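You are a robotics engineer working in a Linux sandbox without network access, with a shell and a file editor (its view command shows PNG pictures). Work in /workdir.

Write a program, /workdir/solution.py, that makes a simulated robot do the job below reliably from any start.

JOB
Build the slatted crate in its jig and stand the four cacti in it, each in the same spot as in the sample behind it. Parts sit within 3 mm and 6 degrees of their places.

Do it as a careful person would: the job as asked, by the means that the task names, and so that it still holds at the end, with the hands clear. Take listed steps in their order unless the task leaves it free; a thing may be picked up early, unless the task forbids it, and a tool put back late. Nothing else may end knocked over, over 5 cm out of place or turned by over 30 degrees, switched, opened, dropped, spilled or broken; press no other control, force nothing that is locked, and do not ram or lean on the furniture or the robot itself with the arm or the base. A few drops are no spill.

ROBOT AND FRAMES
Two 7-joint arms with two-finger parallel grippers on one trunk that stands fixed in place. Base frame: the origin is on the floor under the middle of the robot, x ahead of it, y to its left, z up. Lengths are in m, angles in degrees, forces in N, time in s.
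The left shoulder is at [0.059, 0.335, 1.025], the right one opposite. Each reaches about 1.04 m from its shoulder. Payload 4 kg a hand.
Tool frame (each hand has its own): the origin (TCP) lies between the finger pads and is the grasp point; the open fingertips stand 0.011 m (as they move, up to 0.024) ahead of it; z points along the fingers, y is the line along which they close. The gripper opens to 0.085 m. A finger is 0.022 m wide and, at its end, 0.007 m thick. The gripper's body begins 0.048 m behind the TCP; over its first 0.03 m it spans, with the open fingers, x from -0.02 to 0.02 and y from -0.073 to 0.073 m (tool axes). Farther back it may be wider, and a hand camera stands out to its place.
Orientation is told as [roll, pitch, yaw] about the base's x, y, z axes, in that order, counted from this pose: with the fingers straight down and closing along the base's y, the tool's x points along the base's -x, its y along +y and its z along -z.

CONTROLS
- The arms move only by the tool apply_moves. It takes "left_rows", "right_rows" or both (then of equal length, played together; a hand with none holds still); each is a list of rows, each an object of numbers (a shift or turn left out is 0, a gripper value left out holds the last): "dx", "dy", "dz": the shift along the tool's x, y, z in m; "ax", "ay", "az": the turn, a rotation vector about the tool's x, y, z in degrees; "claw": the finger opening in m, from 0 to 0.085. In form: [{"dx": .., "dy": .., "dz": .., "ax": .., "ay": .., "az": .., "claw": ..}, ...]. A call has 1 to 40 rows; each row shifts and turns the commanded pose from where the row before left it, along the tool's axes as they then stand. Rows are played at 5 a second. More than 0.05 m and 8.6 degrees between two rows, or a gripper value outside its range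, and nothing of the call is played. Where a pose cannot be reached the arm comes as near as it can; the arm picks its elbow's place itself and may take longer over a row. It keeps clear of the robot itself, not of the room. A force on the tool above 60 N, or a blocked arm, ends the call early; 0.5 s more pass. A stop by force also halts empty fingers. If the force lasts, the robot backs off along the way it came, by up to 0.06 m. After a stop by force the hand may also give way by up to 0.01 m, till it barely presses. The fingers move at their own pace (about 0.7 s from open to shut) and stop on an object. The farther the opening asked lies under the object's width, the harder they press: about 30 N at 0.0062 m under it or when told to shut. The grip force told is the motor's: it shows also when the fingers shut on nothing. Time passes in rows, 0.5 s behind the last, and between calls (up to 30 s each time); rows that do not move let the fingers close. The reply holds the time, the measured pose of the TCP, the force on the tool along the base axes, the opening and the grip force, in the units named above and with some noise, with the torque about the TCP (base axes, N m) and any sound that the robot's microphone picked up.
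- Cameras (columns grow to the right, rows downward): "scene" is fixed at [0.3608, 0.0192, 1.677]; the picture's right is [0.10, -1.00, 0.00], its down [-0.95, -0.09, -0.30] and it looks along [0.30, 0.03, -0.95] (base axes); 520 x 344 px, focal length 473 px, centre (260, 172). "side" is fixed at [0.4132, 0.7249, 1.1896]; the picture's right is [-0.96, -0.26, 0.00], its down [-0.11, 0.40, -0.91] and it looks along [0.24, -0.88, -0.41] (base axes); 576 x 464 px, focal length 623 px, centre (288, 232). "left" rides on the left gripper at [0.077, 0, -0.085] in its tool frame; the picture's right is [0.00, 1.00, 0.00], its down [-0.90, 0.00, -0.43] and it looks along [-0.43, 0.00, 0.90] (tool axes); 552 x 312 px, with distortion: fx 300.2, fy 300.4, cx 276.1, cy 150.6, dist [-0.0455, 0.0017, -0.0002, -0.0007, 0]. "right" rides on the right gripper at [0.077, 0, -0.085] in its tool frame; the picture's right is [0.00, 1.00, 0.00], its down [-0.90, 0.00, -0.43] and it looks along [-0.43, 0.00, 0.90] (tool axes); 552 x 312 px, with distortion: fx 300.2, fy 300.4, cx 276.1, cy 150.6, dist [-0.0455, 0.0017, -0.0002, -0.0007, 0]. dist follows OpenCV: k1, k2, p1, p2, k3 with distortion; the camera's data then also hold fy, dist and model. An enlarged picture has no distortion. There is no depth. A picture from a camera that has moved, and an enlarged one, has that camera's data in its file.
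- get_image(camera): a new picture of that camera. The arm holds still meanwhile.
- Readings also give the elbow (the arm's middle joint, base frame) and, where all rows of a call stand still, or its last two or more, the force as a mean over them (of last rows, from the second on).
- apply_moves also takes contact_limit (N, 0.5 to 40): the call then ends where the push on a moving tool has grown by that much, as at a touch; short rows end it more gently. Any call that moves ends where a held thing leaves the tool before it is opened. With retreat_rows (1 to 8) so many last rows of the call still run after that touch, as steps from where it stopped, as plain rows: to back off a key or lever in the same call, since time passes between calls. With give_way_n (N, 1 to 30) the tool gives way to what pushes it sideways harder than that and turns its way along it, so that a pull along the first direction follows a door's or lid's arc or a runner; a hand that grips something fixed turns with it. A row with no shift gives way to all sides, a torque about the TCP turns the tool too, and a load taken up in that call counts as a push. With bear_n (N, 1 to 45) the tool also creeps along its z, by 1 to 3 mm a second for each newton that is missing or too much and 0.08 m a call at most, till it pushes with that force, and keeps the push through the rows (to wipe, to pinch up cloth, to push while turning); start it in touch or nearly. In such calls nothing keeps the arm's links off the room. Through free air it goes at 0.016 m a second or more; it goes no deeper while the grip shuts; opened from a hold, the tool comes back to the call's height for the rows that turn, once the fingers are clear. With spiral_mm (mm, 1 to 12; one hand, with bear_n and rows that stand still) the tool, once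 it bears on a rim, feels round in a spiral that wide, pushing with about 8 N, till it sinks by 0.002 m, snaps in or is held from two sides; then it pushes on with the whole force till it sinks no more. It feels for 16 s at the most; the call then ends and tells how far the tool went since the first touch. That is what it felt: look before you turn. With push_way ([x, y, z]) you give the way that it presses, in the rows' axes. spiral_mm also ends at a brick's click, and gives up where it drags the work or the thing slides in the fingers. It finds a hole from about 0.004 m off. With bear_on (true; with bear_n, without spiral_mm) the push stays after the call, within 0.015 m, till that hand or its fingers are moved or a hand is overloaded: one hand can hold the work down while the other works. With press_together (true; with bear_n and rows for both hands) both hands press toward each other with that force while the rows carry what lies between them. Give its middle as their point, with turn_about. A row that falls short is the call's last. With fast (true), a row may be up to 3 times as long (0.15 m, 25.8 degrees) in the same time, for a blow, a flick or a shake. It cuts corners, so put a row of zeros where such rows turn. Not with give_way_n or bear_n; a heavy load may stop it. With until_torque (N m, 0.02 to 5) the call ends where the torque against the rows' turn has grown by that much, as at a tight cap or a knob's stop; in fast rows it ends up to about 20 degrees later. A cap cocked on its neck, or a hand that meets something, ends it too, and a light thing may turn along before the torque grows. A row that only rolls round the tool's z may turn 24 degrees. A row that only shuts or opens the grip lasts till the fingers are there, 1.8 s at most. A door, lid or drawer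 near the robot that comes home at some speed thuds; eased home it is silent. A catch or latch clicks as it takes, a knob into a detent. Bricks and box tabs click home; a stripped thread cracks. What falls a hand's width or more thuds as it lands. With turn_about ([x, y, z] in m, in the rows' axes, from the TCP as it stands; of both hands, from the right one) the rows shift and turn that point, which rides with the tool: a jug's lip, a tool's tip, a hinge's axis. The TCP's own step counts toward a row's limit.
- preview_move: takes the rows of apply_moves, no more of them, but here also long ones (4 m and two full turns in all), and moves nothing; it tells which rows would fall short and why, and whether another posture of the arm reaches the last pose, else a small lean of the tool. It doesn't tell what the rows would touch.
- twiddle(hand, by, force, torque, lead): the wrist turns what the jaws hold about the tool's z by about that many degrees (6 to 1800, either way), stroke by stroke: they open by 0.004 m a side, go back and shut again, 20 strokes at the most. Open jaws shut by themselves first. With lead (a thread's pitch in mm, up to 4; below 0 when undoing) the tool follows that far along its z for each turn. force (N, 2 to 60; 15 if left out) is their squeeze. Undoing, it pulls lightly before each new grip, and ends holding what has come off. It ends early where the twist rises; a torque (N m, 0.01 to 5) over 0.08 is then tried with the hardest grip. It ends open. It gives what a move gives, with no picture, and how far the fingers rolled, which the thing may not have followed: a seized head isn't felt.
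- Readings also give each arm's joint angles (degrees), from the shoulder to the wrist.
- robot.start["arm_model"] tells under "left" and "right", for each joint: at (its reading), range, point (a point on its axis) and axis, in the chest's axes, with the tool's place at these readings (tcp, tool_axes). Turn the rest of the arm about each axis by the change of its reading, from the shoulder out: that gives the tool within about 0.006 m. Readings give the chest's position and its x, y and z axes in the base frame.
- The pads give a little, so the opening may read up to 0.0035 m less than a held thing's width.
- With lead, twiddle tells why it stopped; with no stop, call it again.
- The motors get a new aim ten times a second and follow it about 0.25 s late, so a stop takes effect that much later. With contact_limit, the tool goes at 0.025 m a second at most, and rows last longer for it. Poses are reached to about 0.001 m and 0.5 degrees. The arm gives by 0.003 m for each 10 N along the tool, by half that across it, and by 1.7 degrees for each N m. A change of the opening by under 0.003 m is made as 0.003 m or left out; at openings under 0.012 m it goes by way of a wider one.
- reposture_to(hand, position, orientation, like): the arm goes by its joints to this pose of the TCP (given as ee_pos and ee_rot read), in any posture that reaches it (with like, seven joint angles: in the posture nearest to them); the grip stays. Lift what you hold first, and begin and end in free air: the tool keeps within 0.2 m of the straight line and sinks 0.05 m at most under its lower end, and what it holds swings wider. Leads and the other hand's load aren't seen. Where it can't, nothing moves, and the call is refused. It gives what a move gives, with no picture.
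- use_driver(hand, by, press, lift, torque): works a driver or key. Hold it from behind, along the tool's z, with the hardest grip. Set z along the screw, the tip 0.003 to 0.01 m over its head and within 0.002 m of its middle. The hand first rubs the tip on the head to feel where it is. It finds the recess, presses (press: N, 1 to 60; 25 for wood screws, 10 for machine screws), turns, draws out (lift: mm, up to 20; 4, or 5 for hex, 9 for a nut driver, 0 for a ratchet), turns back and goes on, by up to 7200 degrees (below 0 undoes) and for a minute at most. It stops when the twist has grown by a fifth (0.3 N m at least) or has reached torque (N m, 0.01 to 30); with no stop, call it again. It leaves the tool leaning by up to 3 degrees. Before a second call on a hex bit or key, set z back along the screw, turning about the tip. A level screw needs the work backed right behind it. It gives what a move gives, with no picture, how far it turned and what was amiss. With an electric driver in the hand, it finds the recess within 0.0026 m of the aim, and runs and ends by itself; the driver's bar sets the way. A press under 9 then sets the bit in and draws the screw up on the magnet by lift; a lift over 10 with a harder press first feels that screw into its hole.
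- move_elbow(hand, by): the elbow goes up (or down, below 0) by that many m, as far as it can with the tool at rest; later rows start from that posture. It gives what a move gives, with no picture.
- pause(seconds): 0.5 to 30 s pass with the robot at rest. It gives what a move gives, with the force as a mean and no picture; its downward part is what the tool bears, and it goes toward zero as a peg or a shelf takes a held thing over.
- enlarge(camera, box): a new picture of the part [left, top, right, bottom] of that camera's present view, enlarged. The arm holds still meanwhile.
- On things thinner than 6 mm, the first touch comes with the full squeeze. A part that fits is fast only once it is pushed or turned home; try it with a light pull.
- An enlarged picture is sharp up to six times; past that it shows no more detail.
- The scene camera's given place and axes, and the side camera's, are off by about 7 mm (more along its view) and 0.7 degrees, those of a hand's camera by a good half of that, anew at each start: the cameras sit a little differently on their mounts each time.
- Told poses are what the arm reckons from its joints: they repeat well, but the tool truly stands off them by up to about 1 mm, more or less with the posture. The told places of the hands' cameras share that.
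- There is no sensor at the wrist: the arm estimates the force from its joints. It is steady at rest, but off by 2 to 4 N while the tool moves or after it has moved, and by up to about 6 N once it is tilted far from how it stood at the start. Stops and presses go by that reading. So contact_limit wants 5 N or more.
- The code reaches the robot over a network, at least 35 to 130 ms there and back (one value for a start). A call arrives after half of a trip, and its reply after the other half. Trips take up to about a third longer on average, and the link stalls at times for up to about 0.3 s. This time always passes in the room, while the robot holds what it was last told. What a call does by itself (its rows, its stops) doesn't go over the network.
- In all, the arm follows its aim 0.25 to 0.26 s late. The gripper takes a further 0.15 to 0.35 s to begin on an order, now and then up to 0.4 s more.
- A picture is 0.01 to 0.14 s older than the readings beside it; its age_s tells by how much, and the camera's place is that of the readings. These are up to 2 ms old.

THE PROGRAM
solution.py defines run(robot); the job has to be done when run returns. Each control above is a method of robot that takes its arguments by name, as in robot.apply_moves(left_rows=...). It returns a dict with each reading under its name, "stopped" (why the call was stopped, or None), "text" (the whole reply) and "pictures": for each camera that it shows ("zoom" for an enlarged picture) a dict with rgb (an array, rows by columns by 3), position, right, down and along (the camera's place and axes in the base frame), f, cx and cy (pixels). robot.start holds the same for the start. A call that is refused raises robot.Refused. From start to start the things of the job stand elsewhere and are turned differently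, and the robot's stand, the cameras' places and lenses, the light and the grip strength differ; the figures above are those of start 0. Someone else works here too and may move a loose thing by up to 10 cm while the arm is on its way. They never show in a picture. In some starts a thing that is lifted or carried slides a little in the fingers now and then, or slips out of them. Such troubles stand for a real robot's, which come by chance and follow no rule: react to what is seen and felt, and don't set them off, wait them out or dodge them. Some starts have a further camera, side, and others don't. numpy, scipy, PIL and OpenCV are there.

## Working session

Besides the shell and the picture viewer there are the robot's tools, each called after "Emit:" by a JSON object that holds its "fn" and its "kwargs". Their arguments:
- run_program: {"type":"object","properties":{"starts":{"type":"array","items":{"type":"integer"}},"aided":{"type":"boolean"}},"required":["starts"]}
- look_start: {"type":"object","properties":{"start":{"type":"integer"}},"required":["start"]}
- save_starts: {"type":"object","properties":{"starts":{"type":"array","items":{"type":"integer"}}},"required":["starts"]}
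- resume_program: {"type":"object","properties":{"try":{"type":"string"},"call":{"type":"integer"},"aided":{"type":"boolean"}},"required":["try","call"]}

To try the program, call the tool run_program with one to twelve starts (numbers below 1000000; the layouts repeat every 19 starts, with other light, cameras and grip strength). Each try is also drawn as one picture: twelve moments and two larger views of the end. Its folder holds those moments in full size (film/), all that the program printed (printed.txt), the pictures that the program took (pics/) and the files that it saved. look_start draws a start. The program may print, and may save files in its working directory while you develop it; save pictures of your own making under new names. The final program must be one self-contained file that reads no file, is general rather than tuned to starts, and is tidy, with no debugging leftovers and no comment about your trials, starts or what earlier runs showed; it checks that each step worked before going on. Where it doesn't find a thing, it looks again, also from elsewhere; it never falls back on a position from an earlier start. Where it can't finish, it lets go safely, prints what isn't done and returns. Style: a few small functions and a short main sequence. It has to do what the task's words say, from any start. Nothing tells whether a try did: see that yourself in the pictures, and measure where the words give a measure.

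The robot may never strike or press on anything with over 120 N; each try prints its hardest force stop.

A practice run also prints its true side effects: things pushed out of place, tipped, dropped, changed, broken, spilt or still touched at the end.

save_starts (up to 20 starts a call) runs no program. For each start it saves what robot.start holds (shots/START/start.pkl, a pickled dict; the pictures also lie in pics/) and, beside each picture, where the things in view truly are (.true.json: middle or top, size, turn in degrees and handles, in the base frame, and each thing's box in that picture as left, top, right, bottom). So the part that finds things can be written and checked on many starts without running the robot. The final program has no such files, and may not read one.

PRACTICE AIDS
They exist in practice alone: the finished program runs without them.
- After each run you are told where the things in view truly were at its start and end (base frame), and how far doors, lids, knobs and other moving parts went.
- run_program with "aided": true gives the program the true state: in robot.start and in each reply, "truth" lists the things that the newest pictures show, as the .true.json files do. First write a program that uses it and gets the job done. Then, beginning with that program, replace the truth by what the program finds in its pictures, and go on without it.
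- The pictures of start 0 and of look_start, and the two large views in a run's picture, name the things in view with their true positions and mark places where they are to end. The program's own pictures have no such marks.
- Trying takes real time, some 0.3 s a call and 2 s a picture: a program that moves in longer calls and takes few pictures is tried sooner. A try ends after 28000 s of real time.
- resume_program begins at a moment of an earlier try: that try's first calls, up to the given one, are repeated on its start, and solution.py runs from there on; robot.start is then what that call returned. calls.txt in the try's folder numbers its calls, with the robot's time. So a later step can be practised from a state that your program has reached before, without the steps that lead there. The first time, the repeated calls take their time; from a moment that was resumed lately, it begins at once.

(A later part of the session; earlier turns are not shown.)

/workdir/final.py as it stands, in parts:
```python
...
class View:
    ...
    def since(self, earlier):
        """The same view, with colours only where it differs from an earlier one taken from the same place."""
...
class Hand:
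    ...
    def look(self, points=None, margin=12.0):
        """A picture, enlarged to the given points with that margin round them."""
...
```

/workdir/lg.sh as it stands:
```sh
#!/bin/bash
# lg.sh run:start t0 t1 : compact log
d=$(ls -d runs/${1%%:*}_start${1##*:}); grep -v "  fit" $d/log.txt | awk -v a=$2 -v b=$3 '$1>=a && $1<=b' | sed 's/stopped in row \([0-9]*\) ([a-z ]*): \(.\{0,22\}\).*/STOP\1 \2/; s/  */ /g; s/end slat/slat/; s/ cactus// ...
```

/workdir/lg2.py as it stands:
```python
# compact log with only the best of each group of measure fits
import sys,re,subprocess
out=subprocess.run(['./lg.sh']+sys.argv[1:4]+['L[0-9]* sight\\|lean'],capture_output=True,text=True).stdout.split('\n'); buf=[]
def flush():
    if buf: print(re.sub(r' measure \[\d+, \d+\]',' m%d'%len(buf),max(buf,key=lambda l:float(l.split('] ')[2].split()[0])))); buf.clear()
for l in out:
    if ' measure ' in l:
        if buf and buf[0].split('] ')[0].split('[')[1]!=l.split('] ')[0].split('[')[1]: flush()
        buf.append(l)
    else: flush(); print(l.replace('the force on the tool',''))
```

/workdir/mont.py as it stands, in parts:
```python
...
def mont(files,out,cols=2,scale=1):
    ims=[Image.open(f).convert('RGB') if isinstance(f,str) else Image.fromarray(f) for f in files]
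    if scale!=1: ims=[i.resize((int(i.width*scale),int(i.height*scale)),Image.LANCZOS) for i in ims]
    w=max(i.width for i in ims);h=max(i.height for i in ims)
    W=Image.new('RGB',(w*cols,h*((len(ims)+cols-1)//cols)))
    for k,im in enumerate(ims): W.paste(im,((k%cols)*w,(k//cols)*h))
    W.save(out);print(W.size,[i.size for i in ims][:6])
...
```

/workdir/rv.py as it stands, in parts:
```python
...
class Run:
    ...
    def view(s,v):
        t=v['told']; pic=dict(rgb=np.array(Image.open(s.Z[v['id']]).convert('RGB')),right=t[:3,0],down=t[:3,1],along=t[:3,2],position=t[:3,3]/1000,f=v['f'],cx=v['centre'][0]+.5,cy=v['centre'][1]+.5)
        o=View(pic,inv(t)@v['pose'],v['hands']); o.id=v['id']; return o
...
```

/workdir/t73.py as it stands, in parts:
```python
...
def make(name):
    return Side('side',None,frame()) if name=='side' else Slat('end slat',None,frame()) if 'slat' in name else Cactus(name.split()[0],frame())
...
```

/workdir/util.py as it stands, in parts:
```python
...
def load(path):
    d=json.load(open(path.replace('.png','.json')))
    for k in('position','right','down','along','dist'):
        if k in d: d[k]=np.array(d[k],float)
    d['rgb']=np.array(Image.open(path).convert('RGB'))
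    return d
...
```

```bash
cd /workdir; cat > rs.sh <<'E'
#!/bin/bash
# rs.sh run:start [t0 t1] : recovery summary
d=$(ls -d runs/${1%%:*}_start${1##*:}); awk -v a=${2:-0} -v b=${3:-99999} '$1>=a && $1<=b' $d/log.txt | grep "DROPPED\|PRINT\|leads\|fallen\|rescue\|REFUSED\|Error\|thud" | sed 's/  */ /g; s/end slat/slat/g; s/ cactus//g; s/-0\. /0 /g; s/\[ /[/g; s/\([0-9]\)\.[0-9]\([] ]\)/\1\2/g; s/\. / /g;s/\.\]/]/g' | cut -c1-150 | awk '{k=$0; sub(/^ *[0-9]+ /,"",k); if(k!=p1 && k!=p2)print; p2=p1; p1=k}'
E
chmod +x rs.sh; ./rs.sh 041:40; echo; ./rs.sh 041:41
```

```text
 253 DROPPED at [733 -185 804 0 4 -89]
 253 PRINT side: it slipped out of the fingers
 344 DROPPED at [728 14 827 0 30 -89]
 352 PRINT side: it is not where it was seen
 376 leads X0 []
 385 fallen fallen X1 side [723 6 785] mid [729 9 776 ] tilt 0 true [722 10 773] tilt 0 0.82
 504 DROPPED at [683 -48 822 -0 12 179]
 504 PRINT slat: it slipped out of the fingers
 665 DROPPED at [682 66 823 -0 6 179]
 784 DROPPED at [648 113 873 0 12 180 ]
 790 PRINT slat: it is not where it was seen
 815 leads X2 []
 826 fallen fallen X3 slat [634 142 747] mid [638 145 743] tilt 0 true [636 146 744] tilt 0 0.80
 960 DROPPED at [682 67 819 -0 6 -179]
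 960 PRINT slat: it slipped out of the fingers
 1148 DROPPED at [691 94 874 0 6 -179]
 1154 PRINT slat: it is not where it was seen
 1180 leads X4 [('d slat', [0.704, 0.088, 0.74], 110)]
 1191 fallen fallen X5 slat [666 -424 798] mid [684 -403 801] tilt 115 true [679 -49 795] tilt 0 0.19
 1201 fallen fallen X6 slat [681 -439 770 ] mid [698 -413 770] tilt 107 true [679 -49 776] tilt 0 0.17
 1210 fallen fallen X7 slat [696 -455 741] mid [710 -456 754] tilt 84 true [679 -49 757] tilt 0 0.13
 1220 fallen fallen X8 slat [659 -404 814] mid [670 -376 829] tilt 97 true [679 -49 795] tilt 0 0.31
 1237 fallen fallen X9 slat [634 36 748] mid [645 8 754] tilt 0 true [679 -49 757] tilt 0 0.72
 1237 PRINT slat: there is no room to take it
 1295 DROPPED at [523 -71 882 0 7 -171]
 1295 PRINT barrel: it slipped out of the fingers
 1392 DROPPED at [624 -225 800 0 7 -157]
 1482 DROPPED at [530 20 806 0 7 -153]
 1482 PRINT cluster: it slipped out of the fingers
 1487 PRINT cluster: it is not where it was seen
 1575 leads X10 [('d slat', [0.704, 0.088, 0.74], 110), ('ter', [0.589, 0.046, 0.745], 87)]
 1587 fallen fallen X11 cluster [606 45 748] mid [602 49 749] tilt 95 true [589 46 745] tilt 87 0.47
 1587 rescue None
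 1587 PRINT cluster: there is no room to take it

 252 DROPPED at [732 -136 810 -0 0 -90]
 252 PRINT side: it slipped out of the fingers
 341 DROPPED at [728 65 913 1 30 -89]
 347 PRINT side: it is not where it was seen
 371 leads X0 [('crate side', [0.757, 0.042, 0.761], 76)]
 381 fallen fallen X1 side [746 30 772] mid [759 41 757] tilt 77 true [757 42 761] tilt 76 0.77
 381 rescue right w 64 [751 12 744 0 -24 84] meet [652 -81 922 -38 8 177] [617 -70 927 28 28 151] 0.7s
 419 rescue right w 64 [755 20 745 0 -24 86] meet [652 -81 922 -38 8 177] [617 -70 927 28 28 151] 0.8s
 423 rescue right w 64 [755 18 746 0 -24 86 ] meet [652 -81 922 -38 8 177] [617 -70 927 27 28 150] 1.0s
 426 rescue right w 64 [755 21 742 0 -24 86] meet [653 -80 922 -38 8 178] [617 -70 927 29 27 153 ] 0.6s
 430 PRINT side: it cannot be made out clearly
 458 leads X2 [('crate side', [0.757, 0.042, 0.761], 76)]
 468 fallen fallen X3 side [750 36 761] mid [757 43 760] tilt 80 true [757 42 761] tilt 76 0.76
 468 rescue left w 12 [753 101 759 0 -12 -1 ] meet [660 -42 907 -16 -43 -57] [617 -70 927 -45 8 178] 1.0s
 498 rescue left w 12 [756 99 753 0 -12 -1] meet [661 -43 905 -15 -42 -58] [617 -70 927 -44 7 177] 1.2s
 627 DROPPED at [628 208 774 -0 5 -179]
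 627 PRINT slat: it slipped out of the fingers
 840 DROPPED at [679 2 836 0 6 180 ]
 848 PRINT slat: it is not where it was seen
 874 leads X4 []
 884 fallen fallen X5 slat [628 89 762] mid [638 63 767] tilt 0 true [677 118 757] tilt 0 0.74
 884 PRINT slat: there is no room to take it
 947 DROPPED at [681 117 824 0 4 -179]
 947 PRINT slat: it slipped out of the fingers
 1053 DROPPED at [742 281 860 0 5 -179]
 1232 DROPPED at [521 160 828 0 8 127]
 1232 PRINT column: it slipped out of the fingers
 1424 DROPPED at [697 82 870 0 8 161]
 1424 PRINT saguaro: it slipped out of the fingers
```

```bash
cd /workdir && cat > t78.py <<'E'
# show the change masks of a 'leads' record
from t73 import *
ims=[]
for a in sys.argv[1:]:
    run,i=a.split('/'); r=Run(run); e=pickle.load(open(r.d+'/rec.pkl','rb'))['extra'][int(i)]; part=make(e['name'])
    for v,b in zip(e['scan'],e['earlier']):
        v=r.view(v); w=v.since(r.view(b)); ims+=[v.rgb.astype('u1'),(np.dstack([w.colours[part.look[0][0]]*255*w.free]*2+[80*(1-w.free)+w.colours[part.look[0][0]]*175])).astype('u1')]
mont(ims,'v/a.png',4,0.85)
E
python3 t78.py 041:40/4 041:41/4; ./lg2.py 041:41 830 850 2>/dev/null || python3 lg2.py 041:41 830 850
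```

```text
 840 #527 l [677.2 2. 860.2] F [2.0, 1.0, 2.0] w 0.0 g 28.7 
 840 DROPPED at [679.8 2. 836.3 0.1 6.1 180. ]
 840 PRINT slat: it slipped out of the fingers
 840 state 527 slat
 840 plan slat 0.1 left [0 5.9 180.4] [0 6. 180.1] 3 [677.8 1.3 776.4] 0.1s
 848 L82 look_ov [532] slat d [1.4 -4.5 0.1 0 0 0 ] 0.74 [627.6 240.4 745.1 0 0.1 0.3] true [626. 281. 744.] top 754 yaw -90.0 tilt 0
 848 PRINT slat: it is not where it was seen
Traceback (most recent call last):
  File "/workdir/t78.py", line 7, in <module>
    v=r.view(v); w=v.since(r.view(b)); ims+=[v.rgb.astype('u1'),(np.dstack([w.colours[part.look[0][0]]*255*w.free]*2+[80*(1-w.free)+w.colours[part.look[0][0]]*175])).astype('u1')]
  File "/workdir/rv.py", line 10, in view
    t=v['told']; pic=dict(rgb=np.array(Image.open(s.Z[v['id']]).convert('RGB')),right=t[:3,0],down=t[:3,1],along=t[:3,2],position=t[:3,3]/1000,f=v['f'],cx=v['centre'][0]+.5,cy=v['centre'][1]+.5)
                                                  ~~~^^^^^^^^^
KeyError: 748
```

View /workdir/v/a.png

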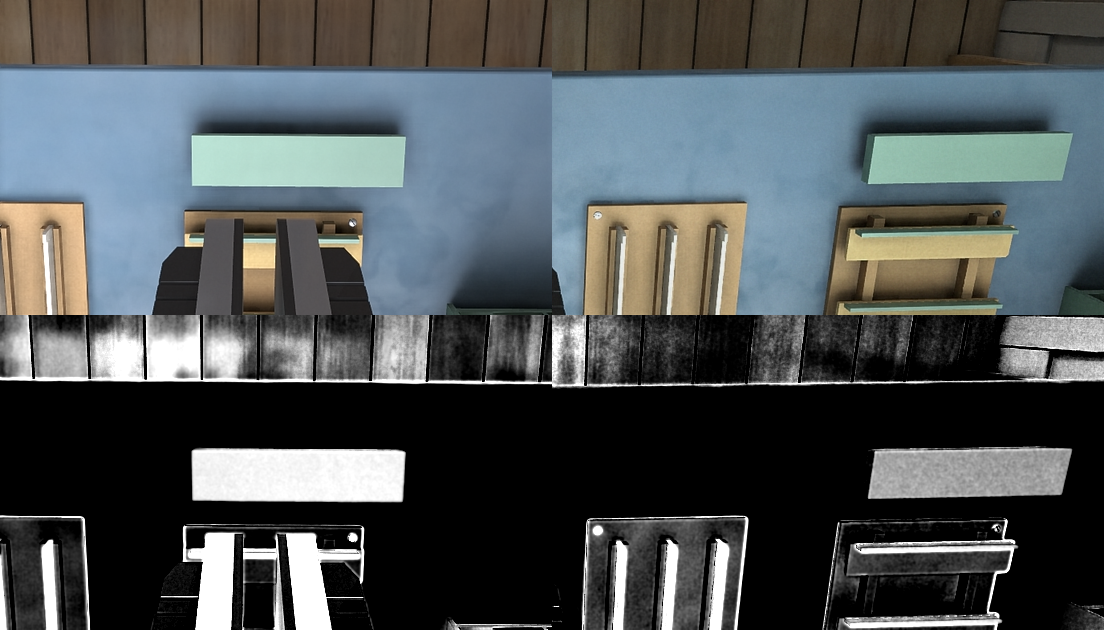

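```bash
cd /workdir && ls && wc -l src/* && cat zoomidx.py | head -60
```

```text
__pycache__
cases.pkl
dev.py
dv.py
e1.py
e2.py
e3.py
e4.py
e5.py
e6.py
e7.py
e8.py
ed.py
fallen_runs.txt
final.py
fitdev.py
g1.py
lg.sh
lg2.py
m1.py
m2.py
m3.py
m4.py
m5.py
mk.sh
mkt.sh
mont.py
pics
rs.sh
runs
rv.py
shots
show.py
sm.py
solution.py
src
src_020
src_024
src_028
src_033
src_034pre
src_039pre
st.py
start0
t1.py
t10.py
t11.py
t2.py
t20.py
t21.py
t22.py
t23.py
t24.py
t25.py
t26.py
t27.py
t28.py
t29.py
t3.py
t30.py
t31.py
t32.py
t33.py
t34.py
t35.py
t36.py
t37.py
t38.py
t39.py
t4.py
t40.py
t41.py
t42.py
t43.py
t44.py
t45.py
t46.py
t47.py
t48.py
t48b.py
t49.py
t5.py
t50.py
t51.py
t52.py
t53.py
t54.py
t55.py
t56.py
t57.py
t58.py
t59.py
t6.py
t60.py
t61.py
t62.py
t63.py
t7.py
t70.py
t71.py
t72.py
t73.py
t74.py
t75.py
t76.py
t76b.py
t77.py
t78.py
t8.py
t9.py
tests
tr.py
truth.py
util.py
v
zoomidx.py
  478 src/a_base.py
  117 src/b_vision.py
  211 src/c_parts.py
  164 src/d_survey.py
  558 src/e_job.py
    7 src/t_reach.py
   31 src/t_survey.py
  155 src/z_debug.py
 1721 total
import glob,re
def zooms(d):
    L=[l.split() for l in open(d+'/calls.txt')]
    pics=sorted(glob.glob(d+'/pics/*_zoom.png'),key=lambda f:int(f.split('/')[-1].split('_')[0]))
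    ids=[int(l[0]) for l in L if 'enlarge' in l][-len(pics):]
    m=re.search(r'^_AT = (\d+)',open(d+'/solution.py').read(),re.M)
    off=int(m.group(1)) if m else (122 if '_STATE' in open(d+'/solution.py').read() else 0)
    return dict(zip([i-off for i in ids],pics))
```

```bash
cd /workdir && cat src/a_base.py src/b_vision.py
```

```text
"""Build the slatted crate in its jig, then stand the four cacti in it as in the sample.

Lengths are in mm, angles in degrees, and poses are 4x4 matrices in the base frame.
A hand's pose has its origin at the shut fingertips, z toward the wrist, y along the
line on which the fingers close, and the hand camera on its -x side.
"""
import contextlib
import copy
import itertools
import warnings
from collections import namedtuple

import cv2
import numpy as np
from numpy.linalg import inv, norm
from scipy.ndimage import map_coordinates
from scipy.optimize import least_squares
from scipy.spatial.transform import Rotation

warnings.filterwarnings("ignore", "Gimbal lock")
CHANCE = np.random.default_rng(0)


class Stuck(Exception):
    """A step cannot be carried on."""


class Lost(Stuck):
    """A part is not seen where it was last known to be."""

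    def __init__(self, part, why):
        super().__init__(why)
        self.part = part


# ---------------------------------------------------------------- geometry

def frames(values):
    """Poses from rows of x, y, z, roll, pitch, yaw."""
    values = np.asarray(values, float)
    poses = np.tile(np.eye(4), values.shape[:-1] + (1, 1))
    poses[..., :3, :3] = Rotation.from_euler("xyz", values[..., 3:], degrees=True).as_matrix()
    poses[..., :3, 3] = values[..., :3]
    return poses


def frame(x=0, y=0, z=0, roll=0, pitch=0, yaw=0):
    return frames([x, y, z, roll, pitch, yaw])


def angles(pose):
    return Rotation.from_matrix(pose[:3, :3]).as_euler("xyz", degrees=True)


def values_of(pose):
    return np.r_[pose[:3, 3], angles(pose)]


def carry(pose, points):
    """Points given in a frame (or in each of a stack of frames), in the frame's parent."""
    return np.asarray(points, float) @ np.swapaxes(pose[..., :3, :3], -1, -2) + pose[..., None, :3, 3]


def raised(pose, by):
    return frame(z=by) @ pose


def mismatch(pose, goal):
    """Distance and angle between two poses."""
    turn = Rotation.from_matrix(pose[:3, :3].T @ goal[:3, :3]).magnitude()
    return norm(pose[:3, 3] - goal[:3, 3]), np.degrees(turn)


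def pieces_of(a, b, step):
    """Short pieces (pairs of points) spread along a line."""
    count = max(1, int(norm(b - a) / step))
    middles = a + np.outer((np.arange(count) + 1) / (count + 1), b - a)
    return np.stack([middles, middles + 0.1 * (b - a) / norm(b - a)], axis=1)


def edges(corners, z, closed=True, step=2.0):
    """Pieces along the rim of a level face; the bright face lies to their left."""
    corners = np.c_[np.array(corners, float), np.full(len(corners), z)]
    sides = zip(corners if closed else corners[:-1], np.roll(corners, -1, axis=0))
    return np.concatenate([pieces_of(a, b, step) for a, b in sides])


def square(x, y, half_x, half_y):
    return [(x + i * half_x, y + j * half_y) for i, j in ((-1, -1), (1, -1), (1, 1), (-1, 1))]


def circle(x, y, radius, count=20):
    return [(x + radius * np.cos(a), y + radius * np.sin(a)) for a in np.arange(count) * 2 * np.pi / count]


def moved(pose, pieces):
    return carry(pose, pieces.reshape(-1, 3)).reshape(pieces.shape)


def lattice(*axes):
    return np.stack(np.meshgrid(*axes, indexing="ij"), axis=-1).reshape(-1, len(axes)).astype(float)


def ring(half_x, half_y, z):
    shares = np.linspace(-1, 1, 5)
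    return np.r_[lattice(half_x * shares, [-half_y, half_y], [z]), lattice([-half_x, half_x], half_y * shares, [z])]


def axis(*heights):
    return lattice([0], [0], heights)


def block(low, high, step, radius=0.0):
    """Spheres (x, y, z, radius) that fill a box."""
    return lattice(*[np.linspace(a, b, int(np.ceil((b - a) / step)) + 1) for a, b in zip(low, high)], [radius])


def shifted(pose, spheres):
    return np.c_[carry(pose, spheres[:, :3]), spheres[:, 3]]


# ---------------------------------------------------------------- the kit

TABLE, OVER_ALL, SILL_EDGE = 730.0, 865.0, 920.0
QUARTERS = [(1, 1), (1, -1), (-1, 1), (-1, -1)]

# The crate's frame lies in the middle of its floor, level with the tops of the two battens.
HOLES = [frame(17.5 * i, 23 * j, -9) for i, j in QUARTERS]
SIDE_SEATS = [frame(-50.6, 0, 59, yaw=90), frame(50.6, 0, 59, yaw=-90)]
SLAT_SEATS = [frame(0, y, 9.5 + 19 * level) for level in range(3) for y in (-58, 58)]
SOCKET_EDGES = np.concatenate([edges(square(41.5 * i, 58 * j, 3.7, 3.7)[::-1], 0, step=1.2) for i, j in QUARTERS])
HOLE_EDGES = np.concatenate([edges(circle(*hole[:2, 3], 11.4)[::-1], -3.1) for hole in HOLES])
FLOOR_EDGES = np.concatenate([SOCKET_EDGES, HOLE_EDGES])

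# A side's frame lies over the middle of its top slat, level with the post tops; y points outward.
POST_EDGES = np.concatenate(
    [edges(line, 0, False, 1.0) for x in (-58, 58) for line in (
        [(x - 6, -2), (x - 6, -14.5), (x - 3, -14.5)], [(x + 3, -14.5), (x + 6, -14.5), (x + 6, -2)],
        [(x - 2, -9.9), (x + 2, -9.9)])])
SIDE_EDGES = np.concatenate([POST_EDGES, edges([(-50, -1.5), (50, -1.5)], -4, False, 2.5),
                             edges([(66, -1.5), (66, 1.5), (-66, 1.5), (-66, -1.5)], -4, False, 2.5)])
WALL_EDGES = np.concatenate([moved(seat, SIDE_EDGES) for seat in SIDE_SEATS])

# An end slat's frame lies in its middle, with x along it.
HALF_SLAT = np.concatenate([edges([(-32, -1.5), (32, -1.5)], 8, False, 1.5),
                            edges([(33, -1.3), (38.3, -1.3)], 9.5, False, 1.2),
                            edges([(-38.3, -1.3), (-33, -1.3)], 9.5, False, 1.2),
                            edges([(39.9, -1.2), (39.9, 1.2)], 8, False, 0.3)])
SLAT_EDGES = np.concatenate([HALF_SLAT, moved(frame(yaw=180), HALF_SLAT)])
SLAT_RIM = np.concatenate([moved(frame(roll=90) @ frame(yaw=yaw), edges(line, 0, False, step)) for yaw in (0, 180)
                           for line, step in (([(-32, -8), (32, -8)], 1.5), ([(39.9, -7.5), (39.9, 7.5)], 0.5),
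                                              ([(33.5, -9.5), (38, -9.5)], 1), ([(-38, -9.5), (-33.5, -9.5)], 1))])

TOP_EDGES = np.concatenate([WALL_EDGES] + [moved(seat, SLAT_EDGES) for seat in SLAT_SEATS[-2:]])

# Where the parts stand in their racks, whose frames lie on the table under their middles.
SIDE_SLOTS = [frame(x, 0, 73, yaw=-90) for x in (-17.5, 30.5)]
SLAT_SLOTS = [frame(x, y, 14.5) for y in (-36, 0, 36) for x in (-57, 57)]

# The parts as boxes (low corner, high corner).
SIDE_BOXES = ([((-66, -1.5, low), (66, 1.5, high)) for low, high in ((-20, -4), (-39, -23), (-58, -42), (-68, -60.5))]
              + [((x - 6, -14.5, -59), (x + 6, -1.5, 0)) for x in (-58, 58)]
              + [((x - 3, -12, -67), (x + 3, -6, -59)) for x in (-58, 58)])
SLAT_BOXES = [((-39.9, -1.5, -8), (39.9, 1.5, 8))] + [
    ((x - 3, -1.5, z), (x + 3, 1.5, z + 1.5)) for x in (-36, 36) for z in (-9.5, 8)]
WALL_BOXES = np.array([((x - 1.5, -66, -9), (x + 1.5, 66, 55)) for x in (-50.6, 50.6)]
                      + [((-50, y - 1.5, 0), (50, y + 1.5, 56)) for y in (-58, 58)])

# The tops of the jig with the floor in it, and of the racks.
JIG_BULK = np.r_[block((-68, -85, -12), (68, 85, -12), 10), block((-52, -68, 0), (52, 68, 0), 10)]
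SIDE_RACK_BULK = np.concatenate([block((-49, -78, 5), (49, 78, 5), 10)] + [
    block((x - 8, y - 9, 14), (x + 8, y + 9, 14), 9) for x in (-26.5, 21.5) for y in (-58, 58)])
SLAT_RACK_BULK = np.concatenate([block((-109, -57, 5), (109, 57, 5), 10)] + [
    shifted(slot, block((-35, -6.5, -2), (35, 6.5, -2), 14)) for slot in SLAT_SLOTS])


# ---------------------------------------------------------------- hands and cameras

TIP, WRIST, UPPER_ARM, FOREARM, REACH = 24.0, 333.5, 421.0, 314.5, 732.0
TOOL_AXES = np.diag([-1.0, 1.0, -1.0])
SQUEEZE, AJAR = 8, 6
USUAL = np.array([-30.0, 15.0, -32.0, 92.0, 8.0, 75.0, 156.0])  # joint angles with the elbow up and a little outward
ARM_PLAY = np.array([0.6, 0.6, 0.6, 0.2, 0.2, 0.2])


def tuck(opening):
    """How far the fingertips draw back as they open."""
    return 57 - np.sqrt(57 ** 2 - (opening / 2 - 6) ** 2)


def hand_boxes(opening):
    """The hand's bulk as boxes (low corner, high corner)."""
    gap = opening / 2
    half = [((-11, gap, tuck(opening)), (11, gap + 12, 36)), ((-14, gap, 36), (14, gap + 22, 42)),
            ((-14, gap, 42), (14, gap + 36, 57)), ((-19, gap, 57), (19, gap + 48, 72)),
            ((-19, 0, 72), (19, 68, 115))]
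    other = [((x0, -y1, z0), (x1, -y0, z1)) for (x0, y0, z0), (x1, y1, z1) in half]
    rest = [((-46, -46, 115), (46, 46, 380)), ((30, -17, 102), (56, 17, 142)),
            ((-101, -20, 102), (-40, 20, 140)), ((-85, -47, 148), (0, 47, 195))]
    return np.array(half + other + rest, float)


def hand_bulk(opening, step):
    return np.concatenate([block(low, high, step) for low, high in hand_boxes(opening)])


def struck(boxes, eye, points, within=np.inf):
    """Which lines of sight run into a box, within that share of the way to their points."""
    spans = (boxes[:, :, None] - eye) / (points - eye)
    entry, leave = spans.min(axis=1).max(axis=2), spans.max(axis=1).min(axis=2)
    return ((0 < entry) & (entry < np.minimum(leave, within))).any(axis=0)


def ramp(value, low, high):
    return np.clip((value - low) / (high - low), 0, 1)


class View:
    """One undistorted picture, with its camera's pose, its colour maps and what the hands hide."""

    def __init__(self, picture, mount, hands):
        self.told = np.eye(4)
        axes = np.column_stack([picture[key] for key in ("right", "down", "along")])
        self.told[:3, :3] = Rotation.from_matrix(axes).as_matrix()
        self.told[:3, 3] = 1000 * np.asarray(picture["position"])
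        self.pose = self.told @ mount
        self.f, self.centre = picture["f"], np.array([picture["cx"], picture["cy"]]) - 0.5
        self.rgb = np.asarray(picture["rgb"], np.float32)
        self.white = self.rgb.min(axis=2)
        self.shades = np.log(cv2.GaussianBlur(self.rgb, (0, 0), 0.8) + 6)
        red, green, blue = np.moveaxis(self.shades, 2, 0)
        plant = ramp(green - (red + blue) / 2, 0.14, 0.28) * ramp(green - np.maximum(red, blue), 0.02, 0.10)
        self.colours = {
            "green": plant,
            "red": ramp(red - green, 0.05, 0.35),
            "yellow": ramp(np.minimum(red, green) - blue, 0.30, 0.50) * (1 - plant),
            "pink": ramp(np.minimum(red - 0.1, blue + 0.1) - green, 0.08, 0.20),
            "blue": ramp(blue - red, 0.15, 0.55),
            "grey": (1 - ramp(abs(blue - red), 0.15, 0.32)) * (1 - plant),
            "board": ramp(red - blue, 0.18, 0.36),
            "table": ramp(blue - red, 0.05, 0.20),
            "white": ramp(self.white, 110, 180) * (1 - ramp(blue - red, 0.10, 0.25)),
        }
        self.colours["pale"] = (ramp(blue - red, 0.25, 0.12) * ramp(red - blue, 0.45, 0.28) * (1 - plant)
                                * ramp(self.white, 35, 65))
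        # What blocks the view: boxes, with the camera's pose in their frame.
        self.screens = [(inv(pose) @ self.pose, hand_boxes(opening) + [[-1.5], [1.5]]) for pose, opening in hands]
        self.free = np.ones(self.white.shape, np.uint8)
        for camera, boxes in self.screens:
            for low, high in boxes:
                corners = carry(inv(camera), lattice(*zip(low, high)))
                if corners[:, 2].min() > 5:
                    blot(self.free, self.pixels(carry(self.pose, corners)))

    def pixels(self, points):
        local = (points - self.pose[:3, 3]) @ self.pose[:3, :3]
        return self.centre + self.f * local[..., :2] / np.maximum(local[..., 2:], 1.0)

    def rays(self, pixels):
        return np.c_[(pixels - self.centre) / self.f, np.ones(len(pixels))] @ self.pose[:3, :3].T

    def scale(self, point):
        """Pixels for each mm at that point."""
        return self.f / max(carry(inv(self.pose), [point])[0, 2], 20.0)

    def with_fingers(self):
        """The same view, with nothing counted as hidden."""
        view = copy.copy(self)
        view.screens = []
        return view

    def since(self, earlier):
        """The same view, with colours only where it differs from an earlier one taken from the same place."""
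        pixels = lattice(*map(np.arange, self.white.shape))[:, ::-1]
        there = earlier.pixels(self.pose[:3, 3] + 470 * self.rays(pixels)).reshape(*self.white.shape, 2)
        old = cv2.remap(earlier.shades, there.astype(np.float32), None, cv2.INTER_LINEAR, None, cv2.BORDER_REPLICATE)
        new = self.shades - np.median(self.shades - old, axis=(0, 1))
        change = ramp(np.maximum(new - cv2.dilate(old, None), cv2.erode(old, None) - new).mean(axis=2), 0.02, 0.08)
        change = cv2.morphologyEx(change, cv2.MORPH_CLOSE, None, iterations=4)
        view = copy.copy(self)
        view.colours = {name: colour * change for name, colour in self.colours.items()}
        return view

    def sees(self, points):
        """Which points lie in the picture, with no screen before them."""
        seen = read(np.ones_like(self.free), self.pixels(points), order=0) > 0
        for camera, boxes in self.screens:
            seen &= ~struck(boxes, camera[:3, 3], carry(camera @ inv(self.pose), points), 1)
        return seen

    def clear_of(self, bodies, points):
        """Which points lie, in the picture, outside the outlines of some bodies made of spheres."""
        free = np.ones_like(self.free)
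        for spheres in bodies:
            corners = spheres[:, None, :3] + (spheres[:, None, 3:] + 1) * np.r_[np.eye(3), -np.eye(3)]
            blot(free, self.pixels(corners.reshape(-1, 3)))
        return read(free, self.pixels(points), order=0) > 0


def blot(image, pixels):
    cv2.fillConvexPoly(image, cv2.convexHull(pixels.round().astype(np.int32)), 0)


def read(image, pixels, order=1):
    return map_coordinates(image, [pixels[..., 1], pixels[..., 0]], order=order)


class Hand:
    """One arm with its gripper and its camera."""

    def __init__(self, robot, name):
        self.robot, self.name, self.reading = robot, name, robot.start
        self.side = 1 if name == "left" else -1
        self.other = self.load = None
        self.aim = self.pose
        self.shoulder = 1000 * (np.array(robot.start["chest position"]) + robot.start["arm_model"][name]["point"][1])
        self.mount = np.eye(4)
        self.lens = View(robot.start["pictures"][name], self.mount, [])
        self.camera = inv(self.pose) @ self.lens.told

    @property
    def pose(self):
        position = 1000 * np.array(self.reading[self.name + "_ee_pos"])
        return frame(*position, *self.reading[self.name + "_ee_rot"]) @ frame(z=-TIP)

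    @property
    def opening(self):
        return 1000 * self.reading[self.name + "_gripper_width"]

    def holds(self, grip):
        """Whether something of about the grip's width keeps the fingers from the opening that they shut to."""
        return max(grip.width - SQUEEZE, 0) + 1.4 < self.opening < grip.width + 5

    def spheres(self):
        """The bulk of the hand and the forearm."""
        wrist, elbow = carry(self.pose, axis(WRIST))[0], 1000 * np.array(self.reading[self.name + "_elbow"])
        return np.r_[shifted(self.pose, hand_bulk(self.opening, 25)), np.linspace([*wrist, 62], [*elbow, 62], 12)]

    def turn_of(self, pose):
        """Roll, pitch and yaw, the yaw counted the way round that this wrist can turn."""
        roll, pitch, yaw = angles(pose)
        return np.array([roll, pitch, self.side * ((self.side * yaw + 25) % 360 - 25)])

    def stretch(self, pose):
        return norm(carry(pose, [(0, 0, WRIST)])[0] - self.shoulder)

    def strain(self, pose):
        """A cost for taking a pose with the elbow up; infinite beyond the joints' ranges."""
        arm = carry(pose, [(0, 0, WRIST)])[0] - self.shoulder
        span, bearing = norm(arm), np.arctan2(arm[1], arm[0])
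        if span > REACH:
            return np.inf
        slope = np.arcsin(arm[2] / span) - np.arccos((span ** 2 + FOREARM ** 2 - UPPER_ARM ** 2) / (2 * span * FOREARM))
        ahead, _, up = -pose[:3, 2] @ frame(pitch=-np.degrees(slope), yaw=np.degrees(bearing))[:3, :3]
        twist = self.side * (self.turn_of(pose)[2] - np.degrees(bearing))
        if up > -0.35 or ahead < -0.33 or not 15 < twist < 335:
            return np.inf
        return max(span - 680, 0) ** 2 / 700

    def reaching(self, pose, pivot):
        """The pose, leant about a point toward the shoulder as far as it takes to reach it."""
        hinge = np.cross(pose[:3, 2], self.shoulder - pivot)
        lean = np.eye(4)
        lean[:3, :3] = Rotation.from_rotvec(hinge / norm(hinge), degrees=True).as_matrix()
        for _ in range(40):
            if self.stretch(pose) > REACH - 4:
                pose = frame(*pivot) @ lean @ frame(*-pivot) @ pose
        return pose

    def play(self, rows, **limits):
        for first in range(0, len(rows), 40):
            self.reading = self.robot.apply_moves(**{self.name + "_rows": rows[first:first + 40]}, **limits)
            if self.reading["stopped"] or "out of reach" in self.reading["text"]:
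                return False
        return True

    def move(self, goal, step=30.0, opening=None, **limits):
        """Go to a pose, with the wrist on a straight course; False if that was cut short."""
        here = self.aim
        turns = np.array([self.turn_of(here), self.turn_of(goal)])
        wrists = np.array([carry(pose, [(0, 0, WRIST)])[0] for pose in (here, goal)])
        length = max(norm(wrists[1] - wrists[0]), mismatch(here, goal)[0])
        count = int(max(length / step, np.abs(turns[1] - turns[0]).sum() / 7.5)) + 1
        rows, last = [], here @ frame(z=TIP)
        for share in np.arange(1, count + 1) / count:
            blend = np.array([1 - share, share])
            pose = frame(*(blend @ wrists), *(blend @ turns)) @ frame(z=-WRIST)
            pose[2, 3] = blend @ [here[2, 3], goal[2, 3]]
            tool = pose @ frame(z=TIP)
            change = inv(last) @ tool
            shift = TOOL_AXES @ change[:3, 3] / 1000
            turn = TOOL_AXES @ Rotation.from_matrix(change[:3, :3]).as_rotvec(degrees=True)
            rows.append(dict(zip(("dx", "dy", "dz", "ax", "ay", "az"), map(float, [*shift, *turn]))))
            last = tool
        if opening is not None:
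            rows[0]["claw"] = opening / 1000
        free = self.play(rows + [{"dx": 0.0}], **limits)
        # Rows start from the pose last aimed at. The arm's own play is only partly chased, a push not at all.
        gap = values_of(inv(goal) @ self.pose)
        self.aim = goal if free and limits else goal @ frames(gap - 0.7 * np.clip(gap, -ARM_PLAY, ARM_PLAY))
        if self.load and not self.holds(self.load.grip):
            self.load = None
            raise Stuck("it slipped out of the fingers")
        return free

    def feel(self, goal, step, force):
        """Move until a touch of that force, and leave no push behind; False if there was such a touch."""
        free = self.move(goal, step, contact_limit=force)
        if free and self.pose[2, 3] - goal[2, 3] > 1.8:
            self.move(self.pose)
        return free

    def grip(self, opening):
        self.load = None
        self.play([{"claw": opening / 1000}, {"dx": 0.0}])

    def aiming(self, target, distance, yaw, pitch):
        """The pose from which the camera has the target in the middle of its picture."""
        pose = frame(*target, pitch=pitch, yaw=yaw) @ frame(*-carry(self.camera, [(0, 0, distance)])[0])
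        return self.reaching(pose, np.array(target))

    def over(self, pose, by):
        """The pose drawn back along the fingers' faces: upward, or from under the window sill along the fingers."""
        up = (0, 0, 1) - pose[2, 1] * pose[:3, 1] if pose[0, 3] < SILL_EDGE - 20 else pose[:3, 2]
        pose = frame(*by * up / norm(up)) @ pose
        return self.reaching(pose, pose[:3, 3])

    def hanging(self, pose):
        """The pose with the fingers straight down under the same wrist, and at the same height."""
        tip = np.array([*carry(pose, [(0, 0, WRIST)])[0, :2], pose[2, 3]])
        return self.reaching(frame(*tip, yaw=angles(pose)[2]), tip)

    def aloft(self, pose, height):
        """The pose lifted to a height for travelling, and drawn back from under the window sill."""
        tip = np.array([min(pose[0, 3], SILL_EDGE - 75), pose[1, 3], max(pose[2, 3], height)])
        return self.reaching(frame(*(tip - pose[:3, 3])) @ pose, tip)

    def travel(self, goal, height=OVER_ALL + 20, opening=None):
        """Go up, across and down to a pose."""
        if mismatch(self.pose, goal)[0] < 25 and mismatch(self.pose, goal)[1] < 20:
            return self.move(goal, 8, opening)
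        return (self.move(self.aloft(self.pose, height), 15) and self.move(self.aloft(goal, height), 30, opening)
                and self.move(goal, 15))

    def go(self, goal, height=OVER_ALL + 20, opening=None):
        """Travel to a pose; if that is cut short, start afresh from the usual posture."""
        if not self.travel(goal, height, opening):
            self.rest()
            if not self.travel(goal, height, opening):
                raise Stuck("the hand was stopped on its way")

    def rest(self):
        """Go aside, with the arm in its usual posture."""
        place = frame(450, 360 * self.side, 1020, yaw=20 * self.side)
        if mismatch(self.pose, place)[0] > 5:
            self.move(self.aloft(self.pose, OVER_ALL + (60 if self.load else 20)), 15)
            self.move(place)
        if mismatch(self.pose, place)[0] > 5 or np.abs(self.reading[self.name + "_joint angles"] - USUAL).max() > 30:
            self.reading = self.robot.reposture_to(
                hand=self.name, position=(carry(place, axis(TIP))[0] / 1000).tolist(),
                orientation=angles(place).tolist(), like=USUAL.tolist())
            self.aim = self.pose

    def look(self, points=None, margin=12.0):
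        """A picture, enlarged to the given points with that margin round them."""
        self.reading = self.robot.pause(seconds=0.5)
        size = np.array(self.lens.white.shape[::-1], float)
        middle, span = size / 2, size
        if points is not None:
            self.lens.pose = self.pose @ self.camera @ self.mount
            pixels = np.clip(self.lens.pixels(points), 0, size)
            low, high = pixels.min(axis=0), pixels.max(axis=0)
            extent = high - low + 2 * margin * self.lens.scale(points.mean(axis=0))
            span = size * np.clip((extent / size).max(), 0.2, 1)
            middle = np.clip((low + high) / 2, span / 2, size - span / 2)
        box = [int(round(v)) for v in (*(middle - span / 2), *(middle + span / 2))]
        picture = self.robot.enlarge(camera=self.name, box=box)["pictures"]["zoom"]
        return View(picture, self.mount, [(hand.pose, hand.opening) for hand in (self, self.other)])


# ---------------------------------------------------------------- fitting models to pictures
# A model is a function of a view and a pose. It gives pairs of an image and of edge pieces
# (in the thing's own frame) at which that image falls by about 1 toward the outside.

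def fall(image, pixels, gap):
    """How much an image falls across some pixels; for one in colour, how much it changes either way."""
    if image.ndim == 3:
        return norm([fall(channel, pixels, gap) for channel in cv2.split(image)], axis=0)
    return read(image, pixels - gap) - read(image, pixels + gap)


def wooden(pieces):
    return lambda view, pose: [(view.white / 45, pieces)]


def fingertips(opening):
    """The long edges of the dark fingertips, as their own hand's camera sees them."""
    inner, outer = opening / 2 - 0.3, opening / 2 + 6.5
    lines = [(4, 16, inner), (7, 4, outer), (16, 4, -inner), (4, 7, -outer)]
    pieces = np.concatenate([moved(frame(pitch=-90), edges([(a, y), (b, y)], 11, False, 0.25)) for a, b, y in lines])
    return lambda view, pose: [(-view.shades.max(axis=2), pieces)]


def wireframe(boxes):
    """The visible edges of a wooden thing made of boxes, in any pose; those of its outline count twice."""
    boxes = np.array(boxes, float)
    lines = [line for low, high in boxes for line in itertools.permutations(lattice(*zip(low, high)), 2)]
    pieces = np.concatenate([pieces_of(a, b, 2.5) for a, b in lines if (a != b).sum() == 1 and norm(a - b) > 2])
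    forward = (pieces[:, 1] > pieces[:, 0]).any(axis=1)

    def model(view, pose):
        eye = carry(inv(pose), [view.pose[:3, 3]])[0]
        outward = np.cross(pieces[:, 0] - eye, pieces[:, 1] - pieces[:, 0])
        inner = struck(boxes, eye, pieces[:, 0] + 0.3 * outward / norm(outward, axis=1, keepdims=True))
        covered = struck(boxes + [[0.1], [-0.1]], eye, pieces[:, 0], 1)
        return [(1.3 * view.colours["pale"], pieces[~inner]), (view.shades / 0.45, pieces[forward & ~covered])]
    return model


def traced(views, model, pose):
    """The model's edges that each view can see: view, image, points, and 1 mm outward in pixels."""
    for view in views:
        for image, pieces in model(view, pose):
            pieces = pieces[view.sees(carry(pose, pieces[:, 0]))]
            if len(pieces):
                along = np.diff(view.pixels(moved(pose, pieces)), axis=1)[:, 0]
                outward = along[:, ::-1] * [-1, 1] / norm(along, axis=1, keepdims=True)
                yield view, image, pieces[:, 0], outward * view.scale(pose[:3, 3])


def agreement(traces, poses):
    """For each pose, the share of the model's edges that the pictures bear out."""
    total, count = np.zeros(len(poses)), 1
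    for view, image, points, outward in traces:
        pixels = view.pixels(carry(poses, points))
        gap = outward * max(1.3, 1.3 / norm(outward[0]))
        total += np.clip(fall(image, pixels, gap), -0.3, 1).sum(axis=1)
        count += len(points)
    return total / count


def matched(traces, pose, span):
    """The steepest fall of the image within a span across each edge piece."""
    matches = []
    for view, image, points, outward in traces:
        scale = norm(outward[0])
        offsets = np.linspace(-1, 1, 25) * max(span, 1.5 / scale)
        pixels = view.pixels(carry(pose, points))
        line = pixels[:, None] + offsets[:, None] * outward[:, None]
        falls = fall(image, line, outward[:, None] * max(0.35, 1 / scale))
        peak = falls.max(axis=1)
        crest = np.clip(falls - 0.8 * peak[:, None], 0, None) + 1e-9
        found = pixels + outward * (crest @ offsets / crest.sum(axis=1))[:, None]
        weight = ramp(peak, 0.1, 0.5) * (falls[:, [0, -1]].max(axis=1) < 0.9 * peak) * min(1.0, scale / 2)
        matches.append((view, points, found, outward * weight[:, None] / scale ** 2))
    return matches


def adjusted(matches, place, spread, start, tolerance):
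    """The values, each within about its spread, for which place(values, view) fits the matches."""
    def misfit(shares):
        gaps = [((view.pixels(carry(place(shares * spread, view), points)) - found) * across).sum(axis=1)
                for view, points, found, across in matches]
        gaps = np.concatenate(gaps + [[]]) / tolerance
        return np.r_[np.sign(gaps) * np.sqrt(np.log1p(gaps ** 2)), 4 * shares]
    return least_squares(misfit, start / spread, max_nfev=25).x * spread


def locate(views, model, guess, spread, pivot=None):
    """The pose near the guess that fits best, and its agreement.

    The spread bounds the shifts and turns, which are taken in the pivot's frame."""
    pivot = guess if pivot is None else pivot
    spread, local = np.maximum(spread, 0.01), inv(pivot) @ guess

    def place(values, view=None):
        return pivot @ frames(values) @ local

    traces = list(traced(views, model, guess))
    if not traces:
        return guess, 0.0
    points = carry(local, np.concatenate([trace[2] for trace in traces]))
    levers = [norm(np.delete(points, axis, axis=1), axis=1).mean() for axis in range(3)]
    grain = max(1.0, 1.2 / max(norm(trace[3][0]) for trace in traces))
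    steps = grain * np.r_[1, 1, 1, np.degrees(1 / np.array(levers))]
    grid = lattice(*[step * np.arange(-count, count + 1) for step, count in zip(steps, spread // steps)])
    grid = grid[np.argsort(norm(grid / spread, axis=1) * CHANCE.random(len(grid)))[:25000]]
    few = [(view, image, points[::len(points) // 90 + 1], outward[::len(points) // 90 + 1])
           for view, image, points, outward in traces]
    scores = np.concatenate([agreement(few, place(some)) for some in np.array_split(grid, len(grid) // 500 + 1)])
    values = grid[np.argmax(scores - 0.02 * norm(grid / spread, axis=1))]
    for span in (1.6, 1.0, 0.7):
        traces = list(traced(views, model, place(values)))
        values = adjusted(matched(traces, place(values), span), place, spread, values, 0.3 * span * grain)
    return place(values), agreement(traces, place(values[None]))[0]
```

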